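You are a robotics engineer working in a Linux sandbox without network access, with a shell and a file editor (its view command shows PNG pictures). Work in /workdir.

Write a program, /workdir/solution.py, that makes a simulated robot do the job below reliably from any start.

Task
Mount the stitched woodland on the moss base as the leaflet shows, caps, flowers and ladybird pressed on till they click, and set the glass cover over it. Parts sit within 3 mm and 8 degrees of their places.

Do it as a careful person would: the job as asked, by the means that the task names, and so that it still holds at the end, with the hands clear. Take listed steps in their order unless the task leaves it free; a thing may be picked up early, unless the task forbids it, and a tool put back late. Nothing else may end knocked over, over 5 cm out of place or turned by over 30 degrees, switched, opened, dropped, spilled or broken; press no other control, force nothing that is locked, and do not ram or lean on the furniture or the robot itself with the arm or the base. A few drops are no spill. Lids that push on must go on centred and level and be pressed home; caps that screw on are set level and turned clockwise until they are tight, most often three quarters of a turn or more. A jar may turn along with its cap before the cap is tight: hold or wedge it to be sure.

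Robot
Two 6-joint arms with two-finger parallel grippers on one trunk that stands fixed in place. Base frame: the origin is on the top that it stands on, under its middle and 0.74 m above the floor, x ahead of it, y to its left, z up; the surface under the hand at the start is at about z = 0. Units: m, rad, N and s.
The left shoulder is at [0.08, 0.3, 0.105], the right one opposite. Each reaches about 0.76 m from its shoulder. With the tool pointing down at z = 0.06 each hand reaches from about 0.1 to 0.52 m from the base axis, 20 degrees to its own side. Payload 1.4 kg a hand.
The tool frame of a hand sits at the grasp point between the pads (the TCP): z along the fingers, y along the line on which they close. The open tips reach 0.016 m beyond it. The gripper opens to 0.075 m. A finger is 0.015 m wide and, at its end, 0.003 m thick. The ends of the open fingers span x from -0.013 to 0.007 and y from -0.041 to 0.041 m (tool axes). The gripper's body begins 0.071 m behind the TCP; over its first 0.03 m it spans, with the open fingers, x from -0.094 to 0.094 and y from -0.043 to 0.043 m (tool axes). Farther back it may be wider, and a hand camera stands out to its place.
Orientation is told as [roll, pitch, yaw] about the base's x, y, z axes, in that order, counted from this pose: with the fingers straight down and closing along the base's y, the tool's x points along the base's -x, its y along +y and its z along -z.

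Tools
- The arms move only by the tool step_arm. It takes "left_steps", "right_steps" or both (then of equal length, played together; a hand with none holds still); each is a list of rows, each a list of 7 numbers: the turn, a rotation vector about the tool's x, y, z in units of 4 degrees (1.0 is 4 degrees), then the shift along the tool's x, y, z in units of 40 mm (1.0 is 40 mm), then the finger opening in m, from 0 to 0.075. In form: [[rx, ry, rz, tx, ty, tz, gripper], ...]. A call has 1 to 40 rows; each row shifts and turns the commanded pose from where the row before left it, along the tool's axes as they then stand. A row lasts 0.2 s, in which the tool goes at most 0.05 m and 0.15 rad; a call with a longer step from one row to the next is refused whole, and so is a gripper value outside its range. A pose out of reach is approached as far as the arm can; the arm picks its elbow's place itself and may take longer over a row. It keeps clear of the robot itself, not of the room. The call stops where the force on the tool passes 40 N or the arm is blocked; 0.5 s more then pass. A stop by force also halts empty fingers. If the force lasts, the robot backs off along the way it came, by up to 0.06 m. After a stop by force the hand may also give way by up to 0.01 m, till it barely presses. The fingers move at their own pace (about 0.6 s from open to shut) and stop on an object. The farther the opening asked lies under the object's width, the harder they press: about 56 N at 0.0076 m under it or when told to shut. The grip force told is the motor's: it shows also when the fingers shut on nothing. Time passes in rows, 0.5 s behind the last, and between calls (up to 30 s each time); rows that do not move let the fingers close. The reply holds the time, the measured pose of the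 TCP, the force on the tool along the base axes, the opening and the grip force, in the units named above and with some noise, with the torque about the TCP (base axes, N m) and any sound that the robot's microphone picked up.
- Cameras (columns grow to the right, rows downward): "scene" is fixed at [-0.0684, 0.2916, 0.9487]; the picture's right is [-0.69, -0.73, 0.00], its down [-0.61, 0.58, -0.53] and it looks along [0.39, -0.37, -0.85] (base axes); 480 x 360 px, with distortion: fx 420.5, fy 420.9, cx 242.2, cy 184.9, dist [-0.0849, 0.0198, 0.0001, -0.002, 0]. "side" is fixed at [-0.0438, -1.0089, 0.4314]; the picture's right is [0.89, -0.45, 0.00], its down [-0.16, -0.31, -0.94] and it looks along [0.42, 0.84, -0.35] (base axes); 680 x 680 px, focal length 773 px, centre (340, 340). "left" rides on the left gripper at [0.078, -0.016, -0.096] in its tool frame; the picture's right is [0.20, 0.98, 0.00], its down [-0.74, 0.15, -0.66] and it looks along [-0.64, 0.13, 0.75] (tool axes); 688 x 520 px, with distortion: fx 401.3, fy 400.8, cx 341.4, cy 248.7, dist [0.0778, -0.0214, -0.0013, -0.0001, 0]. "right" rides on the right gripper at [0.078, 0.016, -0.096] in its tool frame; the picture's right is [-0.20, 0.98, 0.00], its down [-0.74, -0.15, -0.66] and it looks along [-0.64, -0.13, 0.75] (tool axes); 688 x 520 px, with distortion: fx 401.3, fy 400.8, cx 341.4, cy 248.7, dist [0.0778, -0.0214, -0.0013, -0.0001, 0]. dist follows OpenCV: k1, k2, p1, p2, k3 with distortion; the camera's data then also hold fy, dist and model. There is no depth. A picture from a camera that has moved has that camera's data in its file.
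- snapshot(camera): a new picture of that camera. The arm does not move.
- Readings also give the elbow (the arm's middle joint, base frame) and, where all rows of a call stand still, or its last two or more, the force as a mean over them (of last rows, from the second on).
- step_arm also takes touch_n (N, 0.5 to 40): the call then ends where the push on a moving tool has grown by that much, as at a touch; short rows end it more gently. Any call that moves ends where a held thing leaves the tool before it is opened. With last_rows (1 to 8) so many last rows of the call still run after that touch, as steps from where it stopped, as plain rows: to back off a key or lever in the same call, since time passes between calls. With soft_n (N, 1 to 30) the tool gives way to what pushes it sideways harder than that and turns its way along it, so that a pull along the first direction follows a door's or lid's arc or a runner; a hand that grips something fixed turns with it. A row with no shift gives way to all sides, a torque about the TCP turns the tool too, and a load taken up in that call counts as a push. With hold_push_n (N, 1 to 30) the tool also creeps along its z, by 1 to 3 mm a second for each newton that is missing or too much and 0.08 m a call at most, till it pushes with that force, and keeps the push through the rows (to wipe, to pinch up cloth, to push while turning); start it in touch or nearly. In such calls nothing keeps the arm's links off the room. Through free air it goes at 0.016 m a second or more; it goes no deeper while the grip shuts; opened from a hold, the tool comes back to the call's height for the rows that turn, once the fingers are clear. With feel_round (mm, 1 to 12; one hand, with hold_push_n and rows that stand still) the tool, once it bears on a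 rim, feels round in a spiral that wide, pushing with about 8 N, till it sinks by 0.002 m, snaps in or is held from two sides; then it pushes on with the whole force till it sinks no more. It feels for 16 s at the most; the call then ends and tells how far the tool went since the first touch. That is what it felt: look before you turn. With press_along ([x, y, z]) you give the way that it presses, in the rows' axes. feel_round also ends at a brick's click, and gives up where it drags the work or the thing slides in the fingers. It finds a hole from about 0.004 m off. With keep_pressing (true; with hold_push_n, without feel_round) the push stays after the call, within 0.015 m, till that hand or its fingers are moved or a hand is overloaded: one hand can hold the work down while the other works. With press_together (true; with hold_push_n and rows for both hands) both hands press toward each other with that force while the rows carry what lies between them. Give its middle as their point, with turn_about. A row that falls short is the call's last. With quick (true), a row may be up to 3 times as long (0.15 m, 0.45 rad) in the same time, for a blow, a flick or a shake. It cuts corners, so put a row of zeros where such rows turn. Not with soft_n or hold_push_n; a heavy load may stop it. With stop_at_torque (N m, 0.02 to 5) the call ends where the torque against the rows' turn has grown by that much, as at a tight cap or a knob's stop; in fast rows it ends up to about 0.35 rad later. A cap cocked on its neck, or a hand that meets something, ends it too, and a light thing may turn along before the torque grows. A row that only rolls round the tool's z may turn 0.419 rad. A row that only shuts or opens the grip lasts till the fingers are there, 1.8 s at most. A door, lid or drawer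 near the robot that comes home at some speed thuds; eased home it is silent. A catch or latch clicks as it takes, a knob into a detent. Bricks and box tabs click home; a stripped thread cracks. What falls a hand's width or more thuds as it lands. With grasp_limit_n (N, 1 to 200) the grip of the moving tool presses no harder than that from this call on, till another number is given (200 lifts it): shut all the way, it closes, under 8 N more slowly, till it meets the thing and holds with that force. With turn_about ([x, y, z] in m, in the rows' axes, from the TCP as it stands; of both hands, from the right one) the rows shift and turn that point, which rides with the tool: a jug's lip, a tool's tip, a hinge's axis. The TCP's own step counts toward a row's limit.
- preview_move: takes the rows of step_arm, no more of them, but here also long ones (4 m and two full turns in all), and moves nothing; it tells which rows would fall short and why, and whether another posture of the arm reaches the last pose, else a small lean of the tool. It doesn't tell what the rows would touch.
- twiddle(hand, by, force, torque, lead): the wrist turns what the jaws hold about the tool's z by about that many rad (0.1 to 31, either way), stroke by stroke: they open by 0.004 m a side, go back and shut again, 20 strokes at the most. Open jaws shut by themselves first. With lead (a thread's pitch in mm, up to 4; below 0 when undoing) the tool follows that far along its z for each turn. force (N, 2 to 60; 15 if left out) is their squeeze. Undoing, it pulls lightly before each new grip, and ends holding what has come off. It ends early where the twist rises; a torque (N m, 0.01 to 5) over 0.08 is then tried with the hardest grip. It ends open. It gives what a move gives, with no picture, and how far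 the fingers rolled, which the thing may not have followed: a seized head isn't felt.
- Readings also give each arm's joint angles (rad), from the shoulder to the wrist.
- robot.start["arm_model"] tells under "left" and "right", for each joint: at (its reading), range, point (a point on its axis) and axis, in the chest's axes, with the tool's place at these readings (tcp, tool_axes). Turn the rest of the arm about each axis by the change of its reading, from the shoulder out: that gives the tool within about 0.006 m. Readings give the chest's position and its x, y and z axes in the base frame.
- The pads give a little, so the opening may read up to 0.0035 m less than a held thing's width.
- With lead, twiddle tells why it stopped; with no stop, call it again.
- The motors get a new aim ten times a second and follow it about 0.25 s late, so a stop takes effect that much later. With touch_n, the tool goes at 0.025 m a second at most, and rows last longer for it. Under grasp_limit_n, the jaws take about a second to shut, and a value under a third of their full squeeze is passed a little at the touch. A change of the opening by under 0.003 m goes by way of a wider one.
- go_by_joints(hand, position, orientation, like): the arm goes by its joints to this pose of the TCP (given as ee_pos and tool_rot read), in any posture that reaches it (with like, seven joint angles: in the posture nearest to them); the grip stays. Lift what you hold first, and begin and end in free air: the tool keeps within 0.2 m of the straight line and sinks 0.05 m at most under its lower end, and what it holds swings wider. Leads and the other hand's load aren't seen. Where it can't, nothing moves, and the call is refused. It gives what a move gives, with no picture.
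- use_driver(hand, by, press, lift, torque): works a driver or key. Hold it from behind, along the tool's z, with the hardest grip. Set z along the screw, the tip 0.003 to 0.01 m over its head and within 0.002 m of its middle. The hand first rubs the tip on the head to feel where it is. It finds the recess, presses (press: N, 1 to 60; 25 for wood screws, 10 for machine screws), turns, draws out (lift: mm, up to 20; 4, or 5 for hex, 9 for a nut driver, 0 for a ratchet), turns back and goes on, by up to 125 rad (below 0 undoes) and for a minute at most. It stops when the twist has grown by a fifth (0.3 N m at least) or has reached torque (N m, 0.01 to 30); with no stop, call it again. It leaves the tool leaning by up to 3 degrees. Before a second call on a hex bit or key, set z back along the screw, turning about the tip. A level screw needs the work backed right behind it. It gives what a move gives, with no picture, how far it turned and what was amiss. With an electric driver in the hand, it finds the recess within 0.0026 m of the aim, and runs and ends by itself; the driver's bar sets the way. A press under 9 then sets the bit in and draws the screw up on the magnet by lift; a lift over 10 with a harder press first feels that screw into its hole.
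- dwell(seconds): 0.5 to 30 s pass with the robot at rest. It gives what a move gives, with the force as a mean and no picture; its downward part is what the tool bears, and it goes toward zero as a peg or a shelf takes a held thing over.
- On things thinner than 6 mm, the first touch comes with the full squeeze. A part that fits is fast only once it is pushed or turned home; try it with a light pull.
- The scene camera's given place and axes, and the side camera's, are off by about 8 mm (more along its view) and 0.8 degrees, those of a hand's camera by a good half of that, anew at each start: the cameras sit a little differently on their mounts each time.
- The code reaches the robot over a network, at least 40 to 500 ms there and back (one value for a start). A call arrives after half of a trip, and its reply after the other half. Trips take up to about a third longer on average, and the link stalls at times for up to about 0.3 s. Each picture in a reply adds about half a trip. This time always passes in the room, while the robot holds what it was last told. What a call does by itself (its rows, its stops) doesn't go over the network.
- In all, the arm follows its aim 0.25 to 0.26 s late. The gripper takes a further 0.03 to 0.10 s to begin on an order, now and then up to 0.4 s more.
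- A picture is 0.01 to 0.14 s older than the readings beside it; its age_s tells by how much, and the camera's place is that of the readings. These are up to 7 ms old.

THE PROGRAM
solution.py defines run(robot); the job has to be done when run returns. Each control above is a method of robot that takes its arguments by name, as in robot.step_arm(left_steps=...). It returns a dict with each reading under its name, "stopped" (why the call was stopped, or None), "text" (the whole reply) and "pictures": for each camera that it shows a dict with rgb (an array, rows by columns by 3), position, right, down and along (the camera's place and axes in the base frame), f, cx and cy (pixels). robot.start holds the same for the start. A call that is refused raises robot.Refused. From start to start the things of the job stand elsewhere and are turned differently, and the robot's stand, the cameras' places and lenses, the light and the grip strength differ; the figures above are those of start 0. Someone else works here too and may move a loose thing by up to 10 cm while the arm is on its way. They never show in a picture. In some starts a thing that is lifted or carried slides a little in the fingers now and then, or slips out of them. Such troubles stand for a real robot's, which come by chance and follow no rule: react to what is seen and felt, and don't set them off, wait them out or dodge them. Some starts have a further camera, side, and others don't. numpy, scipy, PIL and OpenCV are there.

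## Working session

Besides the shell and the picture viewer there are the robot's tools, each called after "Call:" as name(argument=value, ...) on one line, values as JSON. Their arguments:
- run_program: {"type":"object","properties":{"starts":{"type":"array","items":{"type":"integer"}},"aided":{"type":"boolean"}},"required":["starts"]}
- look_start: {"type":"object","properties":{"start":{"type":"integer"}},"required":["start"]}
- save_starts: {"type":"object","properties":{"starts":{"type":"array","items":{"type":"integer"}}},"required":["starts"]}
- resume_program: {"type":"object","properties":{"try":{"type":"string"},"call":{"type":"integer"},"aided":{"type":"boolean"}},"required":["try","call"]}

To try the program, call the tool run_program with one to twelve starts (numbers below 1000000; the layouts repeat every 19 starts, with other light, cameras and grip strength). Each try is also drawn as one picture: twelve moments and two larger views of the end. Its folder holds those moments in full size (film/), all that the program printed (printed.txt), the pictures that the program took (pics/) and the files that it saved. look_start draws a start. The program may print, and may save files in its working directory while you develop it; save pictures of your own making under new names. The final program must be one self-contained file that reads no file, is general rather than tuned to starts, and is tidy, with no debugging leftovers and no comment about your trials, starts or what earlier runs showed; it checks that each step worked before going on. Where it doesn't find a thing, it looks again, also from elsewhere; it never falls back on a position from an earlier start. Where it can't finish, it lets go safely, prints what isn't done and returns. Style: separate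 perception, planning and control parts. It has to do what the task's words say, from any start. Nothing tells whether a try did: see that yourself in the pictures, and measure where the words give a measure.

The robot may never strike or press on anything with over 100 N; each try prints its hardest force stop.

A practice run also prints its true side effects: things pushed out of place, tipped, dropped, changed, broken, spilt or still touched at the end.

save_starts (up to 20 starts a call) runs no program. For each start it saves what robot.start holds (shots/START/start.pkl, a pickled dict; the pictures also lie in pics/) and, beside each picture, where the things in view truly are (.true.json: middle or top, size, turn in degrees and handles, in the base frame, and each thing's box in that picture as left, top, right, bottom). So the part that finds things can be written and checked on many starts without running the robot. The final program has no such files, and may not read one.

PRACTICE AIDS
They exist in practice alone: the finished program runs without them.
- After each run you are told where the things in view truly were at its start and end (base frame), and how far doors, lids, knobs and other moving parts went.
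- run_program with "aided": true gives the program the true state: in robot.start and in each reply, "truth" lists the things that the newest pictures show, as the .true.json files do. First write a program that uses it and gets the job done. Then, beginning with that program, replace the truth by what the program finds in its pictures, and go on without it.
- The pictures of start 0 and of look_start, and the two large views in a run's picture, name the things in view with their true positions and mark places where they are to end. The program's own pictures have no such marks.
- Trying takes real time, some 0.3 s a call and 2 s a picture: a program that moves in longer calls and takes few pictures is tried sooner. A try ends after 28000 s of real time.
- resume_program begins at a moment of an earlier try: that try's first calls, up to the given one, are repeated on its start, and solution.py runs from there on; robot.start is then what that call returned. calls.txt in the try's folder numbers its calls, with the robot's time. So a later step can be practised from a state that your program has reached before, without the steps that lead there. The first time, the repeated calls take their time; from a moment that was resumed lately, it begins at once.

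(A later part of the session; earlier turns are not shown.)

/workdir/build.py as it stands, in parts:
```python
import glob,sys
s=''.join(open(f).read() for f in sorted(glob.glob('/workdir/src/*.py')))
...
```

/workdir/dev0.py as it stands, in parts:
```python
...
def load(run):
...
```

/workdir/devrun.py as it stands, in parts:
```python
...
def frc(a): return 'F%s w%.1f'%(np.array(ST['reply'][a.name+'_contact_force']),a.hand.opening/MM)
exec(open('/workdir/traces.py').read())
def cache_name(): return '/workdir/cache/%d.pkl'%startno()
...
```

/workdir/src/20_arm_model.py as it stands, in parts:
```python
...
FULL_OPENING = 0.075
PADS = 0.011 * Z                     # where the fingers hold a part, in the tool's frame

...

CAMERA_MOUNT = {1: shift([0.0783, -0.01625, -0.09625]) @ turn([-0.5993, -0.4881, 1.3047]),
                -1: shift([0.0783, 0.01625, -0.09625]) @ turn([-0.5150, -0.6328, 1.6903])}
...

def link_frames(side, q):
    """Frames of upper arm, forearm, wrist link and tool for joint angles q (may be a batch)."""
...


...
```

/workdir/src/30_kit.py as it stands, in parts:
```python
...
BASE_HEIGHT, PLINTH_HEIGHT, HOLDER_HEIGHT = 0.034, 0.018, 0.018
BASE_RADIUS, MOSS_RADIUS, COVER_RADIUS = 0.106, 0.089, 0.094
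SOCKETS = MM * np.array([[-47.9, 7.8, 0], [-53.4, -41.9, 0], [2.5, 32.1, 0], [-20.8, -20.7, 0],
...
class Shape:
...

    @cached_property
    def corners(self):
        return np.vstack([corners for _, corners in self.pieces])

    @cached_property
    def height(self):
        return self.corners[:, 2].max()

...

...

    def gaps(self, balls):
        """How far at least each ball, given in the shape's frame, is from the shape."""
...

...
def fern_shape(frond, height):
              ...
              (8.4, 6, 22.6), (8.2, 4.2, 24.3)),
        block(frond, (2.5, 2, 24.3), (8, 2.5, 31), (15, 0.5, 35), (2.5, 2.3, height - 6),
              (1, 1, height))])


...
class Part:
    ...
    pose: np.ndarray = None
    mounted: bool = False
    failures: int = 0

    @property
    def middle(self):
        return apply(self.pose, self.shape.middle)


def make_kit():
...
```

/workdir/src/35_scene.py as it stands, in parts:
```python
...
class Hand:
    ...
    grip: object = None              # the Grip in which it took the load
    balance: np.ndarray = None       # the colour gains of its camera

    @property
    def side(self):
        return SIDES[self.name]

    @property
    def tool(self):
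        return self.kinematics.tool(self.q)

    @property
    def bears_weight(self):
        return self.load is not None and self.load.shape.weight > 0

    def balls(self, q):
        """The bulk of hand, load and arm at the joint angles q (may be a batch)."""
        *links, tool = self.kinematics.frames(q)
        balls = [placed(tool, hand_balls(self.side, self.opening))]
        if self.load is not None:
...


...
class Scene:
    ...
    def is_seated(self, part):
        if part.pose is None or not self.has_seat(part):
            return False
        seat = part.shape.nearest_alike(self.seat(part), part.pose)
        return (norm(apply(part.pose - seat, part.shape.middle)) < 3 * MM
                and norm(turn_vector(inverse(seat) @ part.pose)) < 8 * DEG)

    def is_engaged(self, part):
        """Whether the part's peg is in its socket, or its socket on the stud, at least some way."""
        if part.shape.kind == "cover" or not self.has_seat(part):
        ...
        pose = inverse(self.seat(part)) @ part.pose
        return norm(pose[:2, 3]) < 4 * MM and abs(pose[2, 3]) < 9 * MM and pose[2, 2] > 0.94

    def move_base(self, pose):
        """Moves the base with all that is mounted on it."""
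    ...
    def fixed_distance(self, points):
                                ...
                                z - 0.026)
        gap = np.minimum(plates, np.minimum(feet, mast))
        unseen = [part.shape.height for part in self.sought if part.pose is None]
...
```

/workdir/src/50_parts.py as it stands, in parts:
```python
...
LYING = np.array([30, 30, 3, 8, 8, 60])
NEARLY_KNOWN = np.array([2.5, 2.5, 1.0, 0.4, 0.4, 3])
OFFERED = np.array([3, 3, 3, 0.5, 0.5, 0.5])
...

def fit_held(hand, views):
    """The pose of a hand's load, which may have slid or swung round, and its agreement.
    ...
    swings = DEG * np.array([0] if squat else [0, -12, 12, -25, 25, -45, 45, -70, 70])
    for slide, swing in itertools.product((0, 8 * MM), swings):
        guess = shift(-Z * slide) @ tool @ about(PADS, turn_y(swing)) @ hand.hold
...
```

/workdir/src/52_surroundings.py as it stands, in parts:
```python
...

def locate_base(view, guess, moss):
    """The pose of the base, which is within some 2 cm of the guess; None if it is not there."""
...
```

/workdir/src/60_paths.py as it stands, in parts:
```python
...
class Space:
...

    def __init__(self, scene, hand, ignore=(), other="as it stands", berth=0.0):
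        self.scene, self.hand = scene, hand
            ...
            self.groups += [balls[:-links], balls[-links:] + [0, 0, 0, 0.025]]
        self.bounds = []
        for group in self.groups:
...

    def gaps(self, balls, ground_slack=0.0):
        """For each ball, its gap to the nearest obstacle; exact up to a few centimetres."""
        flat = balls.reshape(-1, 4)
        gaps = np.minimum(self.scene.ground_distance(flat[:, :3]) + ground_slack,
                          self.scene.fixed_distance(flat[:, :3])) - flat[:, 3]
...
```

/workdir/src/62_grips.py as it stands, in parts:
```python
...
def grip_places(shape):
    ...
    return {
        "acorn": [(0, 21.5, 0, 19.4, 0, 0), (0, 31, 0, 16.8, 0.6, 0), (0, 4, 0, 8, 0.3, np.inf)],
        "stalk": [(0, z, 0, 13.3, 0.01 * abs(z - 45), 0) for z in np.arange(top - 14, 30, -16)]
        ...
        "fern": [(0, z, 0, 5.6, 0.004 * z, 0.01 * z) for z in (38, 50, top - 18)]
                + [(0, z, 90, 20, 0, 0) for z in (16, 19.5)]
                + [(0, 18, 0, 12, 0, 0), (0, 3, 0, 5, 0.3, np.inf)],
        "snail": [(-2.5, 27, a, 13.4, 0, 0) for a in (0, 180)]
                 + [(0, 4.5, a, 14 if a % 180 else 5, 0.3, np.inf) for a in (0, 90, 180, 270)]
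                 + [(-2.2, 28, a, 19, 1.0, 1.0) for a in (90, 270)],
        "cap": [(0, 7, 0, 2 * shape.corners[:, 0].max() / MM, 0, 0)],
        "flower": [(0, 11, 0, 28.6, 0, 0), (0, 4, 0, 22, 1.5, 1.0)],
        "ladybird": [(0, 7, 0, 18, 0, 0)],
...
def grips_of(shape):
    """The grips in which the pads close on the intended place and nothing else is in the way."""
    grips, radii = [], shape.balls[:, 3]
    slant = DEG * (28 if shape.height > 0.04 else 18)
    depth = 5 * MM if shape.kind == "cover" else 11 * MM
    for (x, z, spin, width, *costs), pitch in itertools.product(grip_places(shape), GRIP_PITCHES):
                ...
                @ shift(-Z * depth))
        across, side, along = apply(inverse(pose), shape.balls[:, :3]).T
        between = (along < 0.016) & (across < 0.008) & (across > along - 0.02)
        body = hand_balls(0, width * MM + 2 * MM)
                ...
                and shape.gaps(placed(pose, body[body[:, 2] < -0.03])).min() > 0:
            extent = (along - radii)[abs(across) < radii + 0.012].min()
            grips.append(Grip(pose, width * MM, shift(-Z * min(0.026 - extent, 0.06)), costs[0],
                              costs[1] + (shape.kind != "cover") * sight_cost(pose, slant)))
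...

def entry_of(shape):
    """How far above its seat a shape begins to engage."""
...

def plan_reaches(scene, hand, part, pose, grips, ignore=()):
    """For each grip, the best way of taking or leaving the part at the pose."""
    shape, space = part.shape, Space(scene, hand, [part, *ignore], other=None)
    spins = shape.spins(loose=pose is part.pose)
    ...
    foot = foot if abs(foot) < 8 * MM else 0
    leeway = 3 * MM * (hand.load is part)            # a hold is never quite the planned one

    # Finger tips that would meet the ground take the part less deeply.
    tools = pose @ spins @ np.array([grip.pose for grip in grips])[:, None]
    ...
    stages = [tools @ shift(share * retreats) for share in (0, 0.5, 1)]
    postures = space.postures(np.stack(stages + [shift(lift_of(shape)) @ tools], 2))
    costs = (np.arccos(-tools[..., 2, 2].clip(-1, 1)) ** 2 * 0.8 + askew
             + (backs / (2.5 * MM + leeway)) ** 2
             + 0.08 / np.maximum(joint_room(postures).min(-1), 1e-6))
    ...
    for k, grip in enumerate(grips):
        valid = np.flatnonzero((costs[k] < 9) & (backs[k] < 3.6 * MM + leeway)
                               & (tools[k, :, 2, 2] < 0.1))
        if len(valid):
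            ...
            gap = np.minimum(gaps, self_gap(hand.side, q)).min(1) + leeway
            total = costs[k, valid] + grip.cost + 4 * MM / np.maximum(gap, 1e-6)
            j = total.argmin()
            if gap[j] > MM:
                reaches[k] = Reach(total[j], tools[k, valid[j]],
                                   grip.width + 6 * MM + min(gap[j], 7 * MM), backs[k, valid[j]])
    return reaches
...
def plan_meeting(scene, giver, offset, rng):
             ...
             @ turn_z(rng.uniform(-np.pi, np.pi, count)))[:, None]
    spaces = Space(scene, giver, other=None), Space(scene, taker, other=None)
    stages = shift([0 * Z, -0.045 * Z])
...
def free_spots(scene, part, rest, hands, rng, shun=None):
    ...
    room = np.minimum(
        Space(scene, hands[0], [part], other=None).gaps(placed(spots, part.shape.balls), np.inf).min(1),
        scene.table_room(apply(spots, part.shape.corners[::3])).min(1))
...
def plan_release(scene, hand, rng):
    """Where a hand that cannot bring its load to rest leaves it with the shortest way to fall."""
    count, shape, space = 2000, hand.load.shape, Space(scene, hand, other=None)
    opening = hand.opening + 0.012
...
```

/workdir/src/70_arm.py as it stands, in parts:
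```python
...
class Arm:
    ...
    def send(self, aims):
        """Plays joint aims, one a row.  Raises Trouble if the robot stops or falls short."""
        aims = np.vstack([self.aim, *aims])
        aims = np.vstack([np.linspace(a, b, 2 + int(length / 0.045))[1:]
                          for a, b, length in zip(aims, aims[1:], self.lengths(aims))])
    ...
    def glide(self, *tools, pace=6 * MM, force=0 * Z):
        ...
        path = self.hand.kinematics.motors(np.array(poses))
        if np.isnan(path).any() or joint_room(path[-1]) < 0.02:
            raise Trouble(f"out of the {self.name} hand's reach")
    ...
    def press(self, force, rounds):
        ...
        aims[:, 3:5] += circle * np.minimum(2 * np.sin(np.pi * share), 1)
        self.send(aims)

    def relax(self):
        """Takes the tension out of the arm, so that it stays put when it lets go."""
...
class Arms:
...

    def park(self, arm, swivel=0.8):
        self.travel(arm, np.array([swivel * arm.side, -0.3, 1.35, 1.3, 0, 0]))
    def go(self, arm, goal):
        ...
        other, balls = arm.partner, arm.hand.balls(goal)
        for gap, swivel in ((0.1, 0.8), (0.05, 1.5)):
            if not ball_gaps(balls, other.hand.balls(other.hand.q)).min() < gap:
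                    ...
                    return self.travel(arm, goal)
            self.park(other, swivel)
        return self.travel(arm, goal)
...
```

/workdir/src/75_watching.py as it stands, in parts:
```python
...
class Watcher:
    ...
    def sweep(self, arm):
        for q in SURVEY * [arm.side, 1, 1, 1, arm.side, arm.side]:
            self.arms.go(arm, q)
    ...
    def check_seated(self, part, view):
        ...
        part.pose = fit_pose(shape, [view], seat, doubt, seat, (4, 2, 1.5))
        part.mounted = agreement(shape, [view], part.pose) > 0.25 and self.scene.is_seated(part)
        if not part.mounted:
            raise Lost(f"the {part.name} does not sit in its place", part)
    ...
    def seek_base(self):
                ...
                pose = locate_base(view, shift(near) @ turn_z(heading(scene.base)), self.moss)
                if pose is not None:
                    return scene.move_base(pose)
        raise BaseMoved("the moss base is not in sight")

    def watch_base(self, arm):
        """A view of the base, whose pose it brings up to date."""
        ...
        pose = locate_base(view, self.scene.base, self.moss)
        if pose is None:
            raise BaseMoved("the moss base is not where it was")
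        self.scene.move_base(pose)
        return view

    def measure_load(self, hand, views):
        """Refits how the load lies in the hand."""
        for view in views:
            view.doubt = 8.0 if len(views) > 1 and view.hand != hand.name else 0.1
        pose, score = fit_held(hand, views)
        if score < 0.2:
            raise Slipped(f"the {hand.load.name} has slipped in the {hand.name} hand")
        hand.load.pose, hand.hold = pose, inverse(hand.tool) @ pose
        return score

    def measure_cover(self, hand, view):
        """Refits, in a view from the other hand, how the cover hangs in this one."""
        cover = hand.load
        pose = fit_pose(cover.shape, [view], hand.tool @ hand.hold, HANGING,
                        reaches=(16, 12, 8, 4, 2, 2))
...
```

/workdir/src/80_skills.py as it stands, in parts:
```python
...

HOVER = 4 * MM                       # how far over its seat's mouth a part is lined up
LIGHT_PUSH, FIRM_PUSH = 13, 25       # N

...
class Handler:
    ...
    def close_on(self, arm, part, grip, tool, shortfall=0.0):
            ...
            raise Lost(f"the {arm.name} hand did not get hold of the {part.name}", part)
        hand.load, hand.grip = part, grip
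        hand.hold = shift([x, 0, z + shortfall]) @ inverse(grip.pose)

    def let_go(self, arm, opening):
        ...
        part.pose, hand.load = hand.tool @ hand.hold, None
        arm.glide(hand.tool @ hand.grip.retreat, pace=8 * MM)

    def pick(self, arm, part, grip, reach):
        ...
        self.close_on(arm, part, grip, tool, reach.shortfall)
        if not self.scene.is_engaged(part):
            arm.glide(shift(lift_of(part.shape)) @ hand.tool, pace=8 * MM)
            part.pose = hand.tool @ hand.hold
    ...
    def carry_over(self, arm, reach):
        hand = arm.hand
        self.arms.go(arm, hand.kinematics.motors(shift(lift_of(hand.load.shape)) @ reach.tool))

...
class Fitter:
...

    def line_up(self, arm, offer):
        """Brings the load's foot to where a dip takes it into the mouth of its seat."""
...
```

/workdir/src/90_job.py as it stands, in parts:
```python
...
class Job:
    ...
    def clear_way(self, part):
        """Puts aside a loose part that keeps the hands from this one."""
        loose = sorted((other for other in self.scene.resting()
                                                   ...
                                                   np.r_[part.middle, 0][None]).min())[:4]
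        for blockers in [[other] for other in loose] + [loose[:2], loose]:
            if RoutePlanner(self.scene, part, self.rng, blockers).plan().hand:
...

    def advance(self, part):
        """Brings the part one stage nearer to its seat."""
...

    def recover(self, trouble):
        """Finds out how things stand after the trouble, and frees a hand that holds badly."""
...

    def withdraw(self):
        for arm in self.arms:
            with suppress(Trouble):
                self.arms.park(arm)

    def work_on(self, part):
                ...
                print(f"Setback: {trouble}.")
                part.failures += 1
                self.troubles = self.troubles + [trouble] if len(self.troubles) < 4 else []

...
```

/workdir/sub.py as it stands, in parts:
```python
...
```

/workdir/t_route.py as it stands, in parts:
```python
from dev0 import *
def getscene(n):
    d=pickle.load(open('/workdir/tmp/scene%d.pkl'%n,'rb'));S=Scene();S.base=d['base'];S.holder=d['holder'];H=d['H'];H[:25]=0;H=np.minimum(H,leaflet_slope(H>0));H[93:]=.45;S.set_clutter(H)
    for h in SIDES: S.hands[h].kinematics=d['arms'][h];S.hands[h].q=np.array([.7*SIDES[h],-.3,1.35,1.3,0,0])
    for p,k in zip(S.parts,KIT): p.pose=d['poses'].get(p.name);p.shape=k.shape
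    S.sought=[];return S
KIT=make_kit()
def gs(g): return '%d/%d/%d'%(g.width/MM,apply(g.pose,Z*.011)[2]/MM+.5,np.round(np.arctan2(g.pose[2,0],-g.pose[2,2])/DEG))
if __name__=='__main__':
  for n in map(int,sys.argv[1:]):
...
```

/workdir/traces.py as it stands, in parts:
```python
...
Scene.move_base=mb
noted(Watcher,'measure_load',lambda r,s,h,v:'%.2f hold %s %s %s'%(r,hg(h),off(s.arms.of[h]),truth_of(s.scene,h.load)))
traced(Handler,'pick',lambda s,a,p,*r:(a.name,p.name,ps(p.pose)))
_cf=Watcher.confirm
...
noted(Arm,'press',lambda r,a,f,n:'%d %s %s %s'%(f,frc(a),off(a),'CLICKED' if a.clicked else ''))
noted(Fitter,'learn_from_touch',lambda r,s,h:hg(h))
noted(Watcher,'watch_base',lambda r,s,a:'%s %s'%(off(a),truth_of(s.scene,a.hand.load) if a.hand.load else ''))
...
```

```bash
cd /workdir && cp -r src src_r16 && cat > tmp/e.py <<'E'
import sys;sys.path.insert(0,'/workdir')
from sub import sub
sub('20_arm_model.py',("PADS = 0.011 * Z  ","PADS = 0.010 * Z  "),
("CAMERA_MOUNT = {","PARKED, ASIDE = np.array([[0.8, -0.3, 1.35, 1.3, 0, 0], [1.5, 0, 1.2, 1.3, 0, 0]])   # left arm\n\nCAMERA_MOUNT = {"),
("def link_frames(side, q):",'''def mirrored(side, q):
    """A posture of the left arm, as the arm of the given side takes it."""
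    return q * [side, 1, 1, 1, side, side]


def link_frames(side, q):'''))
sub('30_kit.py',("0.106, 0.089, 0.094","0.106, 0.089, 0.0905"),
('''    @property
    def roughness(self):''','''    @property
    def snaps_on(self):
        return self.kind in ("cap", "flower", "ladybird")

    @property
    def entry(self):
        """How far above its seat the shape begins to engage."""
        return PEG_LENGTH if self.has_peg else MM * {"ladybird": 4, "cover": 16}.get(self.kind, 7)

    @property
    def lift(self):
        """The step up from its seat to where the shape is clear."""
        return Z * (0.145 if self.kind == "cover" else 0.026 if self.has_peg else 0.018)

    @property
    def roughness(self):'''),
('''        block(frond, (2.5, 2, 24.3), (8, 2.5, 31), (15, 0.5, 35), (2.5, 2.3, height - 6),
              (1, 1, height))])''','''        block(frond, (2.5, 2, 24.3), (12, 0.5, 28.5), (8, 2.5, 31), (15, 0.5, 35),
              (2.5, 2.3, height - 6), (1, 1, height))])'''),
('''    mounted: bool = False
    failures: int = 0
''','''    mounted: bool = False
    clicked: bool = False
    mishaps: tuple = ()              # the poses of both tools at each time that it gave trouble

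    @property
    def failures(self):
        return len(self.mishaps)
'''))
sub('35_scene.py',("    balance: np.ndarray = None ","    certainty: float = 0.0           # how well the pictures agreed with the hold\n    balance: np.ndarray = None "),
('''        if part.pose is None or not self.has_seat(part):
            return False
        seat''','''        if part.pose is None or not self.has_seat(part):
            return False
        if part.shape.snaps_on:
            return part.clicked and norm((part.pose - self.seat(part))[:3, 3]) < 7 * MM
        seat'''),
("        return norm(pose[:2, 3]) < 4 * MM and abs(pose[2, 3]) < 9 * MM and pose[2, 2] > 0.94",
 "        return (norm(pose[:2, 3]) < 4.5 * MM and pose[2, 2] > 0.94\n                and -0.016 < pose[2, 3] < 0.75 * part.shape.entry)"),
("        gap = np.minimum(plates, np.minimum(feet, mast))","        gap = np.minimum(feet, np.minimum(plates, mast) - 0.01)"))
sub('50_parts.py',("NEARLY_KNOWN = np.array([2.5, 2.5, 1.0, 0.4, 0.4, 3])","NEARLY_KNOWN = np.array([4, 4, 0.6, 0.4, 0.4, 3])"),
('''    for slide, swing in itertools.product((0, 8 * MM), swings):''','''    for slide, swing in itertools.product([0] if squat else [0, 8 * MM], swings):'''),
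('''def fit_held(hand, views):''','''def is_absent(points, views, own=()):
    """Whether the views show only background at most of the points, other than its own materials."""
    seen = np.concatenate([view.material_at(view.project(points)) for view in views])
    return np.mean((seen < ROBOT) & ~np.isin(seen, own)) > 0.5 * np.mean(seen != ROBOT) + 0.1


def fit_held(hand, views):'''))
sub('60_paths.py',('''    def __init__(self, scene, hand, ignore=(), other="as it stands", berth=0.0):''','        self.bounds = []','''    def __init__(self, scene, hand, ignore=(), other=None, berth=0.0):
        self.scene, self.hand = scene, hand
        other = other or scene.other(hand)
        balls, links = other.balls(other.q) + [0, 0, 0, berth], sum(map(len, LINK_BALLS))
        self.groups = [balls[:-links], balls[-links:] + [0, 0, 0, 0.025]]
        self.groups += [placed(part.pose, part.shape.balls) for part in scene.resting()
                        if part not in ignore]
'''),
('''    def gaps(self, balls, ground_slack=0.0):''','''    @classmethod
    def at_best(cls, scene, hand, ignore=()):
        """The room that the hand has once the other one has gone aside."""
        other = scene.other(hand)
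        return cls(scene, hand, ignore, replace(other, q=mirrored(other.side, ASIDE), load=None))

    def gaps(self, balls, ground_slack=0.0):'''),
("self.scene.ground_distance(flat[:, :3]) + ground_slack,","self.scene.ground_distance(flat[:, :3] + Z * ground_slack),"))
sub('62_grips.py',("(0, 31, 0, 16.8, 0.6, 0)","(0, 31, 0, 16.8, 2.5, 0)"),
('''                + [(0, z, 90, 20, 0, 0) for z in (16, 19.5)]
                + [(0, 18, 0, 12, 0, 0), (0, 3, 0, 5, 0.3, np.inf)],''','''                + [(0, z, 90, 20, 0, 0) for z in (14.5, 17.5)]
                + [(0, 18, 0, 12, 0, 0), (0, 3, 0, 5, 0.3, np.inf), (0, 3, 90, 14, 0.8, np.inf),
                   (0, 37, 90, 29, 2, np.inf)],'''),
("[(0, 4.5, a, 14 if","[(0, 1.5, a, 14 if"),
('''    depth = 5 * MM if shape.kind == "cover" else 11 * MM''','''    depth = MM * (9 if shape.has_peg else 11 if shape.snaps_on else 5)'''),
('''        between = (along < 0.016)''','''            extent =''','''        outside = np.max([along - 0.016, across - 0.008, 0.7 * (along - across - 0.02)], 0)
        bulge = radii ** 2 - np.maximum(outside - 1.5 * MM, 0) ** 2
        body = hand_balls(0, width * MM + 2 * MM)
        if np.all(abs(side[bulge > 0]) + np.sqrt(bulge[bulge > 0]) < (width / 2 + 1.8) * MM) \\
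                and shape.gaps(placed(pose, body[body[:, 2] < -0.03])).min() > 0:
'''),
("def entry_of(shape):","def plan_reaches(",'''def mishap_costs(part, tools):
    """How closely the tool poses repeat those at which the part gave trouble."""
    return sum(2 * np.exp(-(norm(tools[:, :3, 3] - tool[:3, 3], axis=1) / 0.1) ** 2
                          - (norm(tools[:, :3, :3] - tool[:3, :3], axis=(1, 2)) / 0.5) ** 2)
               for pair in part.mishaps for tool in pair)


'''),
("Space(scene, hand, [part, *ignore], other=None)","Space.at_best(scene, hand, [part, *ignore])"),
("shift(lift_of(shape))","shift(shape.lift)"),
("    leeway = 3 * MM * (hand.load is part)            # a hold is never quite the planned one\n",
 "    leeway = 3 * MM * (hand.load is part)            # a hold is never quite the planned one\n    most_back = (5.6 if shape.has_peg else 3.6) * MM + leeway\n"),
("(backs / (2.5 * MM + leeway)) ** 2","2 * (backs / most_back) ** 2"),
("(backs[k] < 3.6 * MM + leeway)\n                               & (tools","(backs[k] < most_back) & (tools"),
("            total = costs[k, valid] + grip.cost + 4 * MM / np.maximum(gap, 1e-6)\n",
 "            total = (costs[k, valid] + grip.cost + 4 * MM / np.maximum(gap, 1e-6)\n                     + mishap_costs(part, tools[k, valid]))\n"),
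("min(gap[j], 7 * MM)","min(gap[j], 0.012)"),
("Space(scene, giver, other=None), Space(scene, taker, other=None)","Space.at_best(scene, giver), Space.at_best(scene, taker)"),
("Space(scene, hands[0], [part], other=None).gaps(placed(spots, part.shape.balls), np.inf)","Space.at_best(scene, hands[0], [part]).gaps(placed(spots, part.shape.balls), 1.0)"),
("Space(scene, hand, other=None)","Space.at_best(scene, hand)"))
sub('70_arm.py',("        aims = np.vstack([self.aim, *aims])\n","        aims = np.vstack([self.aim, np.clip(aims, JOINT_LOW, JOINT_HIGH)])\n"),
("joint_room(path[-1]) < 0.02:","joint_room(path[-1]) < -0.06:"),
('''        self.send(aims)

    def relax''','''        with suppress(Trouble):                      # a stop by force only ends the pressing
            self.send(aims)

    def relax'''),
("    def park(self, arm, swivel=0.8):","    def go(",'''    def park(self, arm, posture=PARKED):
        self.travel(arm, mirrored(arm.side, posture))

'''),
("for gap, swivel in ((0.1, 0.8), (0.05, 1.5)):","for gap, posture in ((0.1, PARKED), (0.05, ASIDE)):"),("self.park(other, swivel)","self.park(other, posture)"))
sub('75_watching.py',("SURVEY * [arm.side, 1, 1, 1, arm.side, arm.side]","mirrored(arm.side, SURVEY)"),
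('''        part.mounted = agreement(shape, [view], part.pose) > 0.25 and self.scene.is_seated(part)
''','''        part.mounted = self.scene.is_seated(part) and (
            part.clicked or agreement(shape, [view], part.pose) > 0.22)
'''),
('''        if pose is None:
            raise BaseMoved("the moss base is not where it was")
        self.scene.move_base(pose)
        return view''','''        if pose is not None:
            self.scene.move_base(pose)
        elif not may_show_base(view, self.scene.base):
            raise BaseMoved("the moss base is not where it was")
        return view'''),
("    def measure_load(self","    def measure_cover(",'''    def measure_load(self, hand, views):
        """Refits how the load lies in the hand, unless the views show it too poorly for that."""
        part, believed = hand.load, hand.tool @ hand.hold
        for view in views:
            view.doubt = 8.0 if len(views) > 1 and view.hand != hand.name else 0.1
        pose, score = fit_held(hand, views)
        needed = min(0.75 * hand.certainty, agreement(part.shape, views, believed) + 0.2)
        if score > max(needed, 0.2):
            hand.hold, hand.certainty = inverse(hand.tool) @ pose, score
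        elif is_absent(part.shape, views, believed):
            raise Slipped(f"the {part.name} has slipped in the {hand.name} hand")
        part.pose = hand.tool @ hand.hold

'''))
sub('50_parts.py',('def is_absent(points','def fit_held','''def is_absent(shape, views, pose):
    """Whether the views show mostly background where the shape should be."""
    points = apply(pose, shape.balls[:, :3])
    seen = np.array([view.material_at(view.project(points)) for view in views])
    return np.mean(seen < ROBOT) > 0.5 * np.mean(seen != ROBOT) + 0.1


'''))
sub('52_surroundings.py',('def locate_base(','''def may_show_base(view, pose):
    """Whether the view shows the base, or what stands before it, all round the moss's edge."""
    edge = apply(pose, turn_z(np.arange(36) * np.pi / 18)[:, :3, 0] * MOSS_RADIUS)
    seen = view.material_at(view.project(edge))
    return np.sum(seen < BASE) < 0.2 * np.sum(seen == BASE)


def locate_base('''))
sub('80_skills.py',("HOVER = 4 * MM                       # how far over its seat's mouth a part is lined up\nLIGHT_PUSH, FIRM_PUSH = 13, 25 ","LIGHT_PUSH, FIRM_PUSH = 13, 23 "),
("        hand.load, hand.grip = part, grip\n","        hand.load, hand.grip, hand.certainty, arm.clicked = part, grip, 0.0, False\n"),
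("shift(lift_of(part.shape))","shift(part.shape.lift)"),("shift(lift_of(hand.load.shape))","shift(hand.load.shape.lift)"),
("    def line_up(self",None,'''    def observe(self, arm):
        """A view in which the base and the arm's load are measured anew."""
        if arm.hand.load.shape.kind == "cover":
            view = self.watcher.watch_base(arm.partner)
            self.watcher.measure_cover(arm.hand, view)
        else:
            view = self.watcher.watch_base(arm)
            self.watcher.measure_load(arm.hand, [view])
        return view

    def offer_up(self, arm, offer, hover, depth):
        """Lines the load up over the mouth of its seat, and dips it that deep into the mouth.

        Returns the view by which it went.
        """
        hand, entry = arm.hand, arm.hand.load.shape.entry
        for _ in range(4):
            view = self.observe(arm)
            foot, across = hand.hold[:3, 3], hand.tool[:3, 1]
            slope = arm.dip_slope(foot) / arm.dip_slope(foot)[2]
            tool = (shift(hover * slope + offer @ [np.cross(Z, across), across])
                    @ self.tool_for(hand, entry))
            if norm(apply(tool - hand.tool, foot)) < 5 * MM \\
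                    and norm(turn_vector(inverse(tool) @ hand.tool)) < 3 * DEG:
                break
            arm.glide(tool)
        arm.settle(tool, foot, 0.45 * MM, np.eye(3) - 0.9 * np.outer(slope, Z))
        arm.dip(foot, self.offset(hand)[2] - entry + depth)
        return view

    def learn_from_touch(self, hand, view):
        """Corrects the hold, along the line of sight, by where the load has met the seat's rim."""
        sight = (hand.tool @ hand.hold)[:3, 3] - view.eye
        too_high = np.clip(self.offset(hand)[2] - hand.load.shape.entry, -6 * MM, 6 * MM)
        hand.hold = inverse(hand.tool) @ shift(-sight * too_high / sight[2]) @ hand.tool @ hand.hold

    def try_seat(self, arm, offer):
        """Offers the load to its seat once and presses it home if it enters; True if it did."""
        hand, shape = arm.hand, arm.hand.load.shape
        self.offer_up(arm, offer, 4 * MM, 9 * MM)
        arm.press(LIGHT_PUSH, 2)
        if shape.snaps_on and not arm.clicked:
            arm.press(FIRM_PUSH, 1)
        if shape.snaps_on and arm.clicked:
            return True
        view = self.watcher.watch_base(arm)
        if shape.has_peg and self.offset(hand)[2] < shape.entry / 2:
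            arm.press(FIRM_PUSH, 1)
            return True
        self.learn_from_touch(hand, view)
        arm.relax()
        arm.dip(hand.hold[:3, 3], -6 * MM)
        return False

    def mount(self, arm):
        hand, part = arm.hand, arm.hand.load
        reach = self.handler.reach_for(hand, self.scene.seat(part))
        if self.scene.is_engaged(part):
            arm.press(FIRM_PUSH, 3)
            if part.shape.has_peg or arm.clicked:
                return self.release(arm, reach.opening)
            arm.glide(shift(part.shape.lift) @ hand.tool)
        self.handler.carry_over(arm, reach)
        offers = OFFERS if part.shape.has_peg or part.failures else OFFERS[:3]
        if not any(self.try_seat(arm, offer) for offer in offers):
            arm.glide(self.tool_for(hand, part.shape.lift[2]))
            raise Slipped(f"the {part.name} did not go home")
        self.release(arm, reach.opening)

    def release(self, arm, opening):
        """Lets go of a part in its seat, and looks whether it sits."""
        part = arm.hand.load
        self.handler.let_go(arm, opening)
        part.pose = part.shape.nearest_alike(self.scene.seat(part), part.pose)
        part.clicked = part.shape.snaps_on and arm.clicked
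        part.mounted = self.scene.is_seated(part)
        observer = arm.partner if part.shape.kind == "cover" else arm
        self.watcher.check_seated(part, self.watcher.watch_base(observer))

    def post(self, observer):
        """Sends an arm to where it sees the base and the space over it."""
        lines, middle = [], self.scene.base[:3, 3]
        observer.set_fingers(0)
        for elevation in (0.75, 0.9, 0.6, 0.9):
            if self.arms.aim_camera(observer, middle + [0 * Z, 0.08 * Z],
                                    liking_for(elevation, lines), (0.3, 0.7), self.scene.parts, 0.06):
                view = observer.look()
                if locate_base(view, self.scene.base, self.watcher.moss) is not None:
                    return
                lines.append(view.eye - middle)
        raise BaseMoved("the moss base does not show under the cover")

    def try_cover(self, arm, offer):
        """Lowers the cover onto the base once; True if its rim went round the moss."""
        hand, shape = arm.hand, arm.hand.load.shape
        view = self.offer_up(arm, offer, 9 * MM, 5 * MM)
        arm.glide(shift(-Z * self.offset(hand)[2]) @ hand.tool, pace=3 * MM,
                  force=-Z * (shape.weight + 2))
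        if self.offset(hand)[2] < shape.entry / 2:
            return True
        self.learn_from_touch(hand, view)
        arm.glide(shift(0.012 * Z) @ hand.tool)
        return False

    def set_cover(self, arm):
        """Lowers the cover over the woodland in stages, watched by the other hand's camera."""
        hand, cover = arm.hand, arm.hand.load
        reach = self.handler.reach_for(hand, self.scene.seat(cover))
        self.handler.carry_over(arm, reach)
        self.post(arm.partner)
        for height in (0.135, 0.08, 0.03):
            self.observe(arm)
            arm.glide(self.tool_for(hand, self.offset(hand)[2]), self.tool_for(hand, height))
        if not any(self.try_cover(arm, offer) for offer in OFFERS):
            raise Slipped("the cover did not go down round the moss")
        self.release(arm, reach.opening)


'''))
sub('90_job.py',("    def recover(self","    def withdraw(",'''    def secure_load(self, arm, trouble):
        """Makes sure that the hand still holds its load, and frees it if it holds badly."""
        hand, part = arm.hand, arm.hand.load
        part.pose = hand.tool @ hand.hold
        arm.send([arm.aim] * 4)
        if hand.opening < 1.5 * MM:
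            hand.load = None
            raise Lost(f"the {part.name} has dropped out of the {arm.name} hand", part)
        if part is arm.partner.hand.load:
            self.handler.let_go(arm, hand.opening + 9 * MM)
        elif self.scene.is_engaged(part) and part.shape.kind != "cover":
            if isinstance(trouble, (Slipped, BaseMoved)):
                self.fitter.release(arm, hand.opening + 9 * MM)
        else:
            if self.scene.is_engaged(part):
                arm.glide(self.fitter.tool_for(hand, part.shape.lift[2]))
            if isinstance(trouble, Slipped):
                self.handler.put_away(arm)

    def recover(self, trouble):
        """Finds out how things stand after the trouble."""
        for arm in self.arms:
            if arm.hand.load:
                self.secure_load(arm, trouble)
        if isinstance(trouble, BaseMoved):
            self.withdraw()
            self.watcher.seek_base()
        if isinstance(trouble, Lost) and trouble.part not in self.scene.loads():
            self.watcher.seek_again(trouble.part)

'''),
("                part.failures += 1\n","                part.mishaps += ([arm.hand.tool for arm in self.arms],)\n"),
('''        for blockers in [[other] for other in loose]''','''    def advance(''','''        groups = [[other] for other in loose] + [loose[:2], loose]
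        blockers = (other for group in groups
                    if RoutePlanner(self.scene, part, self.rng, group).plan().hand
                    for other in group)
        for other in itertools.chain(blockers, [part]):
            route = RoutePlanner(self.scene, other, self.rng).plan_aside(part.middle)
            if route.hand:
                self.follow(other, route)
                return self.follow(other, replace(route, pick=None))
        raise Trouble(f"no hand can bring the {part.name} to its place")

'''),
('"""Puts aside a loose part that keeps the hands from this one."""','"""Puts aside a loose part that keeps the hands from this one, or else moves this one."""'))
sub('35_scene.py',('''        """Whether the part's peg is in its socket, or its socket on the stud, at least some way."""''','    def move_base','''        """Whether the part is at least some way in its socket, on its stud or over the woodland."""
        if not self.has_seat(part):
            return False
        pose = inverse(self.seat(part)) @ part.pose
        if part.shape.kind == "cover":
            return norm(pose[:2, 3]) < 0.04 and pose[2, 3] < 0.12
        return (norm(pose[:2, 3]) < 4.5 * MM and pose[2, 2] > 0.94
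                and -0.016 < pose[2, 3] < 0.75 * part.shape.entry)

'''))
sub('80_skills.py',("        if not self.scene.is_engaged(part):\n            arm.glide(shift(part.shape.lift) @ hand.tool, pace","        if part is cover or not self.scene.is_engaged(part):\n            arm.glide(shift(part.shape.lift) @ hand.tool, pace"),
("        arm.glide(hand.tool @ hand.grip.retreat, pace=8 * MM)","        with suppress(Trouble):\n            arm.glide(hand.tool @ hand.grip.retreat, pace=8 * MM)"))
sub('/workdir/traces.py',("lambda r,s,h,v:'%.2f hold %s %s %s'%(r,hg(h)","lambda r,s,h,v:'%.2f/%.2f hold %s %s %s'%(ST['fh'],h.certainty,hg(h)"),
("traced(Handler,'pick'","_fh=sol.fit_held\ndef fh(*a):\n    r=_fh(*a);ST['fh']=r[1];return r\nsol.fit_held=fh\n_ms=sol.may_show_base\ndef ms(*a):\n    r=_ms(*a);tr('NOMATCH',r);return r\nsol.may_show_base=ms\ntraced(Handler,'pick'"),
("lambda r,s,h:hg(h)","lambda r,s,h,v:hg(h)"))
sub('/workdir/t_route.py',("def getscene(n):\n","""def getscene(n):
    if os.path.exists('/workdir/cache/%d.pkl'%n):
        from rl import scene_of
        S=scene_of(pickle.load(open('/workdir/cache/%d.pkl'%n,'rb')));S.sought=[]
        for h in S.hands.values(): h.q=mirrored(h.side,PARKED)
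        for p,k in zip(S.parts,KIT): p.shape=k.shape
        return S
"""),("Z*.011","Z*.009"))
E
python3 tmp/e.py && python3 build.py && ls cache && python3 - <<'E'
from t_route import *
import collections
for p in KIT:
    G=collections.defaultdict(list)
    for g in grips_of(p.shape): a=gs(g).split('/');G[a[0]+'/'+a[1] if p.shape.has_peg else a[0]].append(int(a[2]))
    if p.name not in('outer acorn','brown cap','blue flower'): print(p.name,{k:(len(v),sorted(set(abs(np.array(v)).tolist()))[0],max(abs(np.array(v)).tolist())) for k,v in G.items()})
E
```

```text
1.pkl
12.pkl
14.pkl
16.pkl
17.pkl
3.pkl
4.pkl
5.pkl
6.pkl
7.pkl
inner acorn {'19/21': (6, 110, 180), '19/22': (24, 0, 125), '16/31': (1, 0, 0)}
snail {'13/27': (60, 0, 180), '5/1': (7, 100, 180), '5/2': (2, 90, 90), '14/1': (7, 125, 180), '14/2': (2, 90, 90), '19/28': (2, 0, 0)}
short stalk {'13/31': (17, 0, 110), '17/15': (30, 0, 180)}
medium stalk {'13/51': (25, 0, 140), '13/35': (22, 0, 125), '17/15': (30, 0, 180)}
tall stalk {'13/73': (26, 0, 160), '13/57': (26, 0, 160), '13/41': (24, 0, 140), '17/15': (30, 0, 180)}
tall fern {'5/38': (19, 0, 110), '5/50': (22, 0, 125), '5/81': (26, 0, 160), '20/14': (8, 80, 180), '20/15': (8, 50, 110), '20/18': (10, 70, 180), '12/18': (26, 10, 180), '14/3': (1, 180, 180), '29/37': (30, 0, 180)}
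short fern {'5/38': (19, 0, 110), '5/50': (22, 0, 125), '5/63': (24, 0, 140), '20/14': (8, 80, 180), '20/15': (8, 50, 110), '20/18': (10, 70, 180), '12/18': (30, 0, 180), '14/3': (1, 180, 180), '29/37': (30, 0, 180)}
short stem {'9/28': (8, 40, 125), '13/39': (30, 0, 180)}
tall stem {'9/28': (13, 20, 125), '9/54': (14, 40, 160), '13/65': (30, 0, 180)}
yellow cap {'34': (30, 0, 180)}
white flower {'28': (30, 0, 180)}
red cap {'52': (30, 0, 180)}
ladybird {'18': (30, 0, 180)}
cover {'27': (1, 80, 80)}
```

```bash
cd /workdir && cat > tmp/e.py <<'E'
import sys;sys.path.insert(0,'/workdir')
from sub import sub
sub('30_kit.py',('''    def gaps(self, balls):''','''    @cached_property
    def skin(self):
        """Points all over the surface."""
        faces = np.vstack([hull.points[hull.simplices] for hull in self.hulls])
        return np.linspace(faces, np.roll(faces, 1, 1), 12).reshape(-1, 3)

    def gaps(self, balls):'''))
sub('62_grips.py',("    grips, radii = [], shape.balls[:, 3]\n","    grips = []\n"),("(0, 4, 0, 8,","(0, 3, 0, 8,"),
("        across, side, along = apply","            grips.append(",'''        across, side, along = apply(inverse(pose), shape.skin).T
        between = (along < 0.0175) & (across < 0.0088) & (across > along - 0.0225)
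        body = hand_balls(0, width * MM + 2 * MM)
        if np.all(abs(side[between]) < (width / 2 + 1) * MM) \\
                and shape.gaps(placed(pose, body[body[:, 2] < -0.03])).min() > 0:
            extent = along[abs(across) < 0.013].min() - MM
'''))
E
python3 tmp/e.py && python3 build.py && cat > t_grips.py <<'E'
from t_route import *
import collections
for p in KIT:
    G=collections.defaultdict(list)
    for g in grips_of(p.shape): a=gs(g).split('/');G['%.0f/%.1f'%(g.width/MM,apply(g.pose,Z*.009)[2]/MM) if p.shape.has_peg else a[0]].append(int(a[2]))
    if p.name not in('outer acorn','brown cap','blue flower','yellow cap','medium stalk'): print(p.name,{k:'%d:%d-%d'%(len(v),sorted(set(abs(np.array(v)).tolist()))[0],max(abs(np.array(v)).tolist())) for k,v in G.items()})
E
python3 t_grips.py
```

```text
inner acorn {'19/21.5': '30:0-180', '8/3.0': '2:90-180'}
snail {'13/27.0': '60:0-180', '5/1.5': '14:80-180', '14/1.5': '16:80-180', '19/28.0': '14:0-100'}
short stalk {'13/31.0': '18:0-125', '17/15.0': '30:0-180', '8/3.0': '2:90-180'}
tall stalk {'13/73.0': '26:0-160', '13/57.0': '26:0-160', '13/41.0': '24:0-140', '17/15.0': '30:0-180', '8/3.0': '2:90-180'}
tall fern {'6/38.0': '18:0-110', '6/50.0': '23:0-140', '6/81.0': '26:0-160', '20/14.5': '16:50-180', '20/17.5': '11:60-180', '12/18.0': '26:10-180', '5/3.0': '2:90-180', '14/3.0': '2:90-180', '29/37.0': '30:0-180'}
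short fern {'6/38.0': '18:0-110', '6/50.0': '23:0-140', '6/63.0': '24:0-140', '20/14.5': '16:50-180', '20/17.5': '11:60-180', '12/18.0': '30:0-180', '5/3.0': '2:90-180', '14/3.0': '2:90-180', '29/37.0': '30:0-180'}
short stem {'10/28.0': '6:50-110', '13/39.0': '30:0-180', '8/3.0': '2:90-180'}
tall stem {'10/28.0': '11:20-110', '10/54.0': '13:50-160', '13/65.0': '30:0-180', '8/3.0': '2:90-180'}
white flower {'28': '30:0-180', '22': '1:180-180'}
red cap {'52': '30:0-180'}
ladybird {'18': '30:0-180'}
cover {'27': '15:0-80'}
```

```bash
cd /workdir && grep -h "plan .* flower\|close_on.*flower" runs/016_start5/trace.txt runs/016_start4/trace.txt | cut -c1-5,19-120; cat > tmp/e.py <<'E'
import sys;sys.path.insert(0,'/workdir')
from sub import sub
sub('62_grips.py',("(0, 3, 0, 8,","(0, 2, 0, 8,"),(" (0, 31, 0, 16.8, 2.5, 0),",""),("(0, 3, 0, 5, 0.3, np.inf), (0, 3, 90, 14,","(0, 2, 0, 5, 0.3, np.inf), (0, 2, 90, 14,"),("(0, 4, 0, 22, 1.5, 1.0)","(0, 2, 0, 22, 1.5, 1.0)"))
E
python3 tmp/e.py && python3 build.py && python3 t_grips.py | grep -o "^[a-z ]*\|'[0-9]*/2.0[^,}]*\|'22[^,}]*" | tr '\n' ' '; (timeout 560 python3 t_route.py 0 1 2 3 4 5 6 7 8 9 > tmp/r1.txt 2>&1 &) ; timeout 560 python3 t_route.py 10 11 12 13 14 15 16 17 18 > tmp/r2.txt 2>&1; sleep 20; cat tmp/r1.txt tmp/r2.txt
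```

```text
 392  plan white flower cost 2.6 left 28/11/20 pick 
 396   > close_on ('left', 'white flower', '28/11/20')
 401  plan white flower cost 0.6 left 28/10/20 
 440  plan blue flower cost 6.9 left 28/11/180 pick takers
 444   > close_on ('left', 'blue flower', '28/11/180')
 451  plan blue flower cost 5.8 left 28/11/-180 takers
 457   > close_on ('right', 'blue flower', '28/11/10')
 463  plan blue flower cost 0.7 right 28/11/10 
 261    > close_on ('left', 'white flower', '28/11/10')
inner acorn  '8/2.0': '6:80-180' snail  short stalk  '8/2.0': '4:90-180' tall stalk  '8/2.0': '4:90-180' tall fern  '5/2.0': '4:90-180' '14/2.0': '6:80-180' short fern  '5/2.0': '4:90-180' '14/2.0': '6:80-180' short stem  '8/2.0': '6:80-180' tall stem  '8/2.0': '6:80-180' white flower  '22': '5:125-180' red cap  ladybird  cover  Traceback (most recent call last):
  File "/workdir/t_route.py", line 17, in <module>
    S=getscene(n);rng=np.random.default_rng(0);t=time.process_time();print(n,end=': ')
  File "/workdir/t_route.py", line 9, in getscene
    d=pickle.load(open('/workdir/tmp/scene%d.pkl'%n,'rb'));S=Scene();S.base=d['base'];S.holder=d['holder'];H=d['H'];H[:25]=0;H=np.minimum(H,leaflet_slope(H>0));H[93:]=.45;S.set_clutter(H)
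                  ~~~~^^^^^^^^^^^^^^^^^^^^^^^^^^^^^^^^^^^
FileNotFoundError: [Errno 2] No such file or directory: '/workdir/tmp/scene10.pkl'
```

```bash
cd /workdir && ls tmp/scene*; for s in 0 2 8 9 10 15; do ls runs/01[45]_start$s/cache.pkl; done; sed -i "s#    if os.path.exists('/workdir/cache/%d.pkl'%n):#    import glob;fs=glob.glob('/workdir/cache/%d.pkl'%n)+glob.glob('/workdir/runs/014_start%d/cache.pkl'%n)\n    if fs:#; s#open('/workdir/cache/%d.pkl'%n,'rb')#open(fs[0],'rb')#" t_route.py; timeout 500 python3 t_route.py 10 11 12 13 14 15 16 17 18 > tmp/r2.txt 2>&1;  cat tmp/r1.txt tmp/r2.txt
```

```text
tmp/scene0.pkl
tmp/scene1.pkl
tmp/scene11.pkl
tmp/scene12.pkl
tmp/scene13.pkl
tmp/scene14.pkl
tmp/scene16.pkl
tmp/scene17.pkl
tmp/scene18.pkl
tmp/scene2.pkl
tmp/scene3.pkl
tmp/scene4.pkl
tmp/scene5.pkl
tmp/scene6.pkl
tmp/scene7.pkl
runs/014_start0/cache.pkl
runs/015_start0/cache.pkl
runs/014_start2/cache.pkl
runs/015_start2/cache.pkl
runs/014_start8/cache.pkl
runs/015_start8/cache.pkl
runs/014_start9/cache.pkl
runs/015_start9/cache.pkl
runs/014_start10/cache.pkl
runs/015_start10/cache.pkl
runs/014_start15/cache.pkl
runs/015_start15/cache.pkl
0: snail l  13/27/-20 4.3; tall fern l hand 20/18/60 15.9; short fern l hand 20/15/100 7.3; cpu 6
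1: outer acorn l  19/22/40 6.5; short stalk l hand 13/31/-125 13.4; short fern l hand 29/37/-80 15.2; cpu 6
2: tall fern l hand 20/15/-110 8.3; 
  short fern INF [inf inf 0.9 0.8] [ 0.47 -0.06  0.  ] alone inf; ladybird r hand 18/5/180 12.3; cpu 5
3: snail l  19/28/10 5.6; tall fern l hand 14/2/80 9.8; short fern l hand 20/15/110 7.7; ladybird l  18/9/20 4.1; cpu 6
4: tall fern r hand 29/37/-100 10.3; short fern l hand 20/15/-100 7.7; ladybird l  18/9/-20 6.5; cpu 5
5: tall fern l hand 20/15/-110 11.8; short fern l hand 20/18/60 14.4; blue flower l hand 28/9/180 6.9; ladybird r  18/9/20 4.5; cpu 7
6: snail l hand 14/2/80 7.6; tall fern l hand 20/15/-100 7.7; short fern l hand 20/15/-100 7.5; 
  red cap INF [inf inf 0.6 0.5] [ 0.14 -0.32  0.01] alone inf; cpu 6
7: outer acorn l hand 8/2/80 9.7; 
  snail INF [inf inf 0.6 0.6] [0.19 0.33 0.01] alone inf; tall fern l hand 20/15/90 9.1; short fern l hand 29/37/80 10.5; white flower r set 28/13/-40 8.7; ladybird r  18/9/20 5.0; cpu 6
Traceback (most recent call last):
  File "/workdir/t_route.py", line 17, in <module>
    for n in map(int,sys.argv[1:]):
        ^^^^^^^^^^^
  File "/workdir/t_route.py", line 9, in getscene
    return S
    
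FileNotFoundError: [Errno 2] No such file or directory: '/workdir/tmp/scene8.pkl'
10: 
  snail INF [inf inf 0.6 0.6] [0.14 0.3  0.02] alone inf; tall fern l hand 20/15/-100 7.9; short fern l hand 20/15/-110 8.3; 
  short stem INF [inf inf 0.9 0.9] [0.12 0.26 0.03] alone inf; 
  ladybird INF [inf 1.  2.6 2.1] [ 0.34 -0.32  0.  ] alone inf; cpu 10
11: 
  tall fern INF [inf inf 0.9 inf] [0.61 0.73 0.01] alone inf; short fern l hand 29/37/-110 15.3; cpu 6
12: inner acorn l  19/22/-50 8.4; outer acorn l hand 19/22/-110 13.2; 
  snail INF [inf inf 0.6 inf] [0.54 0.61 0.02] alone inf; 
  tall fern INF [1.3 inf 0.6 2.9] [0.07 0.49 0.  ] alone inf; 
  short fern INF [2.9 inf 0.7 3.1] [0.54 0.53 0.  ] alone inf; blue flower l  28/13/20 4.1; cpu 11
13: outer acorn l  19/22/20 4.3; 
  short stalk INF [inf inf 0.6 1.7] [0.48 0.44 0.02] alone inf; tall fern l hand 29/37/-90 14.2; short fern l hand 20/15/110 12.9; yellow cap l  34/9/40 4.6; cpu 9
14: 
  tall fern INF [inf inf 0.7 0.9] [0.08 0.16 0.  ] alone inf; short fern l hand 20/15/-110 7.9; cpu 7
15: tall fern l hand 20/14/80 15.2; 
  short fern INF [inf inf 0.7 0.7] [0.58 0.57 0.01] alone inf; yellow cap l hand 34/5/140 7.0; red cap r hand 52/5/180 8.0; cpu 6
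16: inner acorn l  19/22/-30 4.1; outer acorn r hand 8/2/80 10.6; snail l hand 14/2/80 8.1; tall fern l hand 29/37/80 13.0; short fern l hand 14/2/80 9.4; blue flower l set 28/13/0 5.3; 
  red cap INF [inf inf 0.8 0.6] [ 0.15 -0.32  0.01] alone inf; cpu 7
17: snail l  13/27/-30 4.6; tall fern l hand 20/15/90 7.7; short fern l hand 20/15/100 7.2; ladybird r  18/9/30 4.2; cpu 5
18: snail l hand 13/27/40 12.5; tall fern l hand 20/15/100 15.1; short fern l hand 20/14/-125 13.5; cpu 5
```

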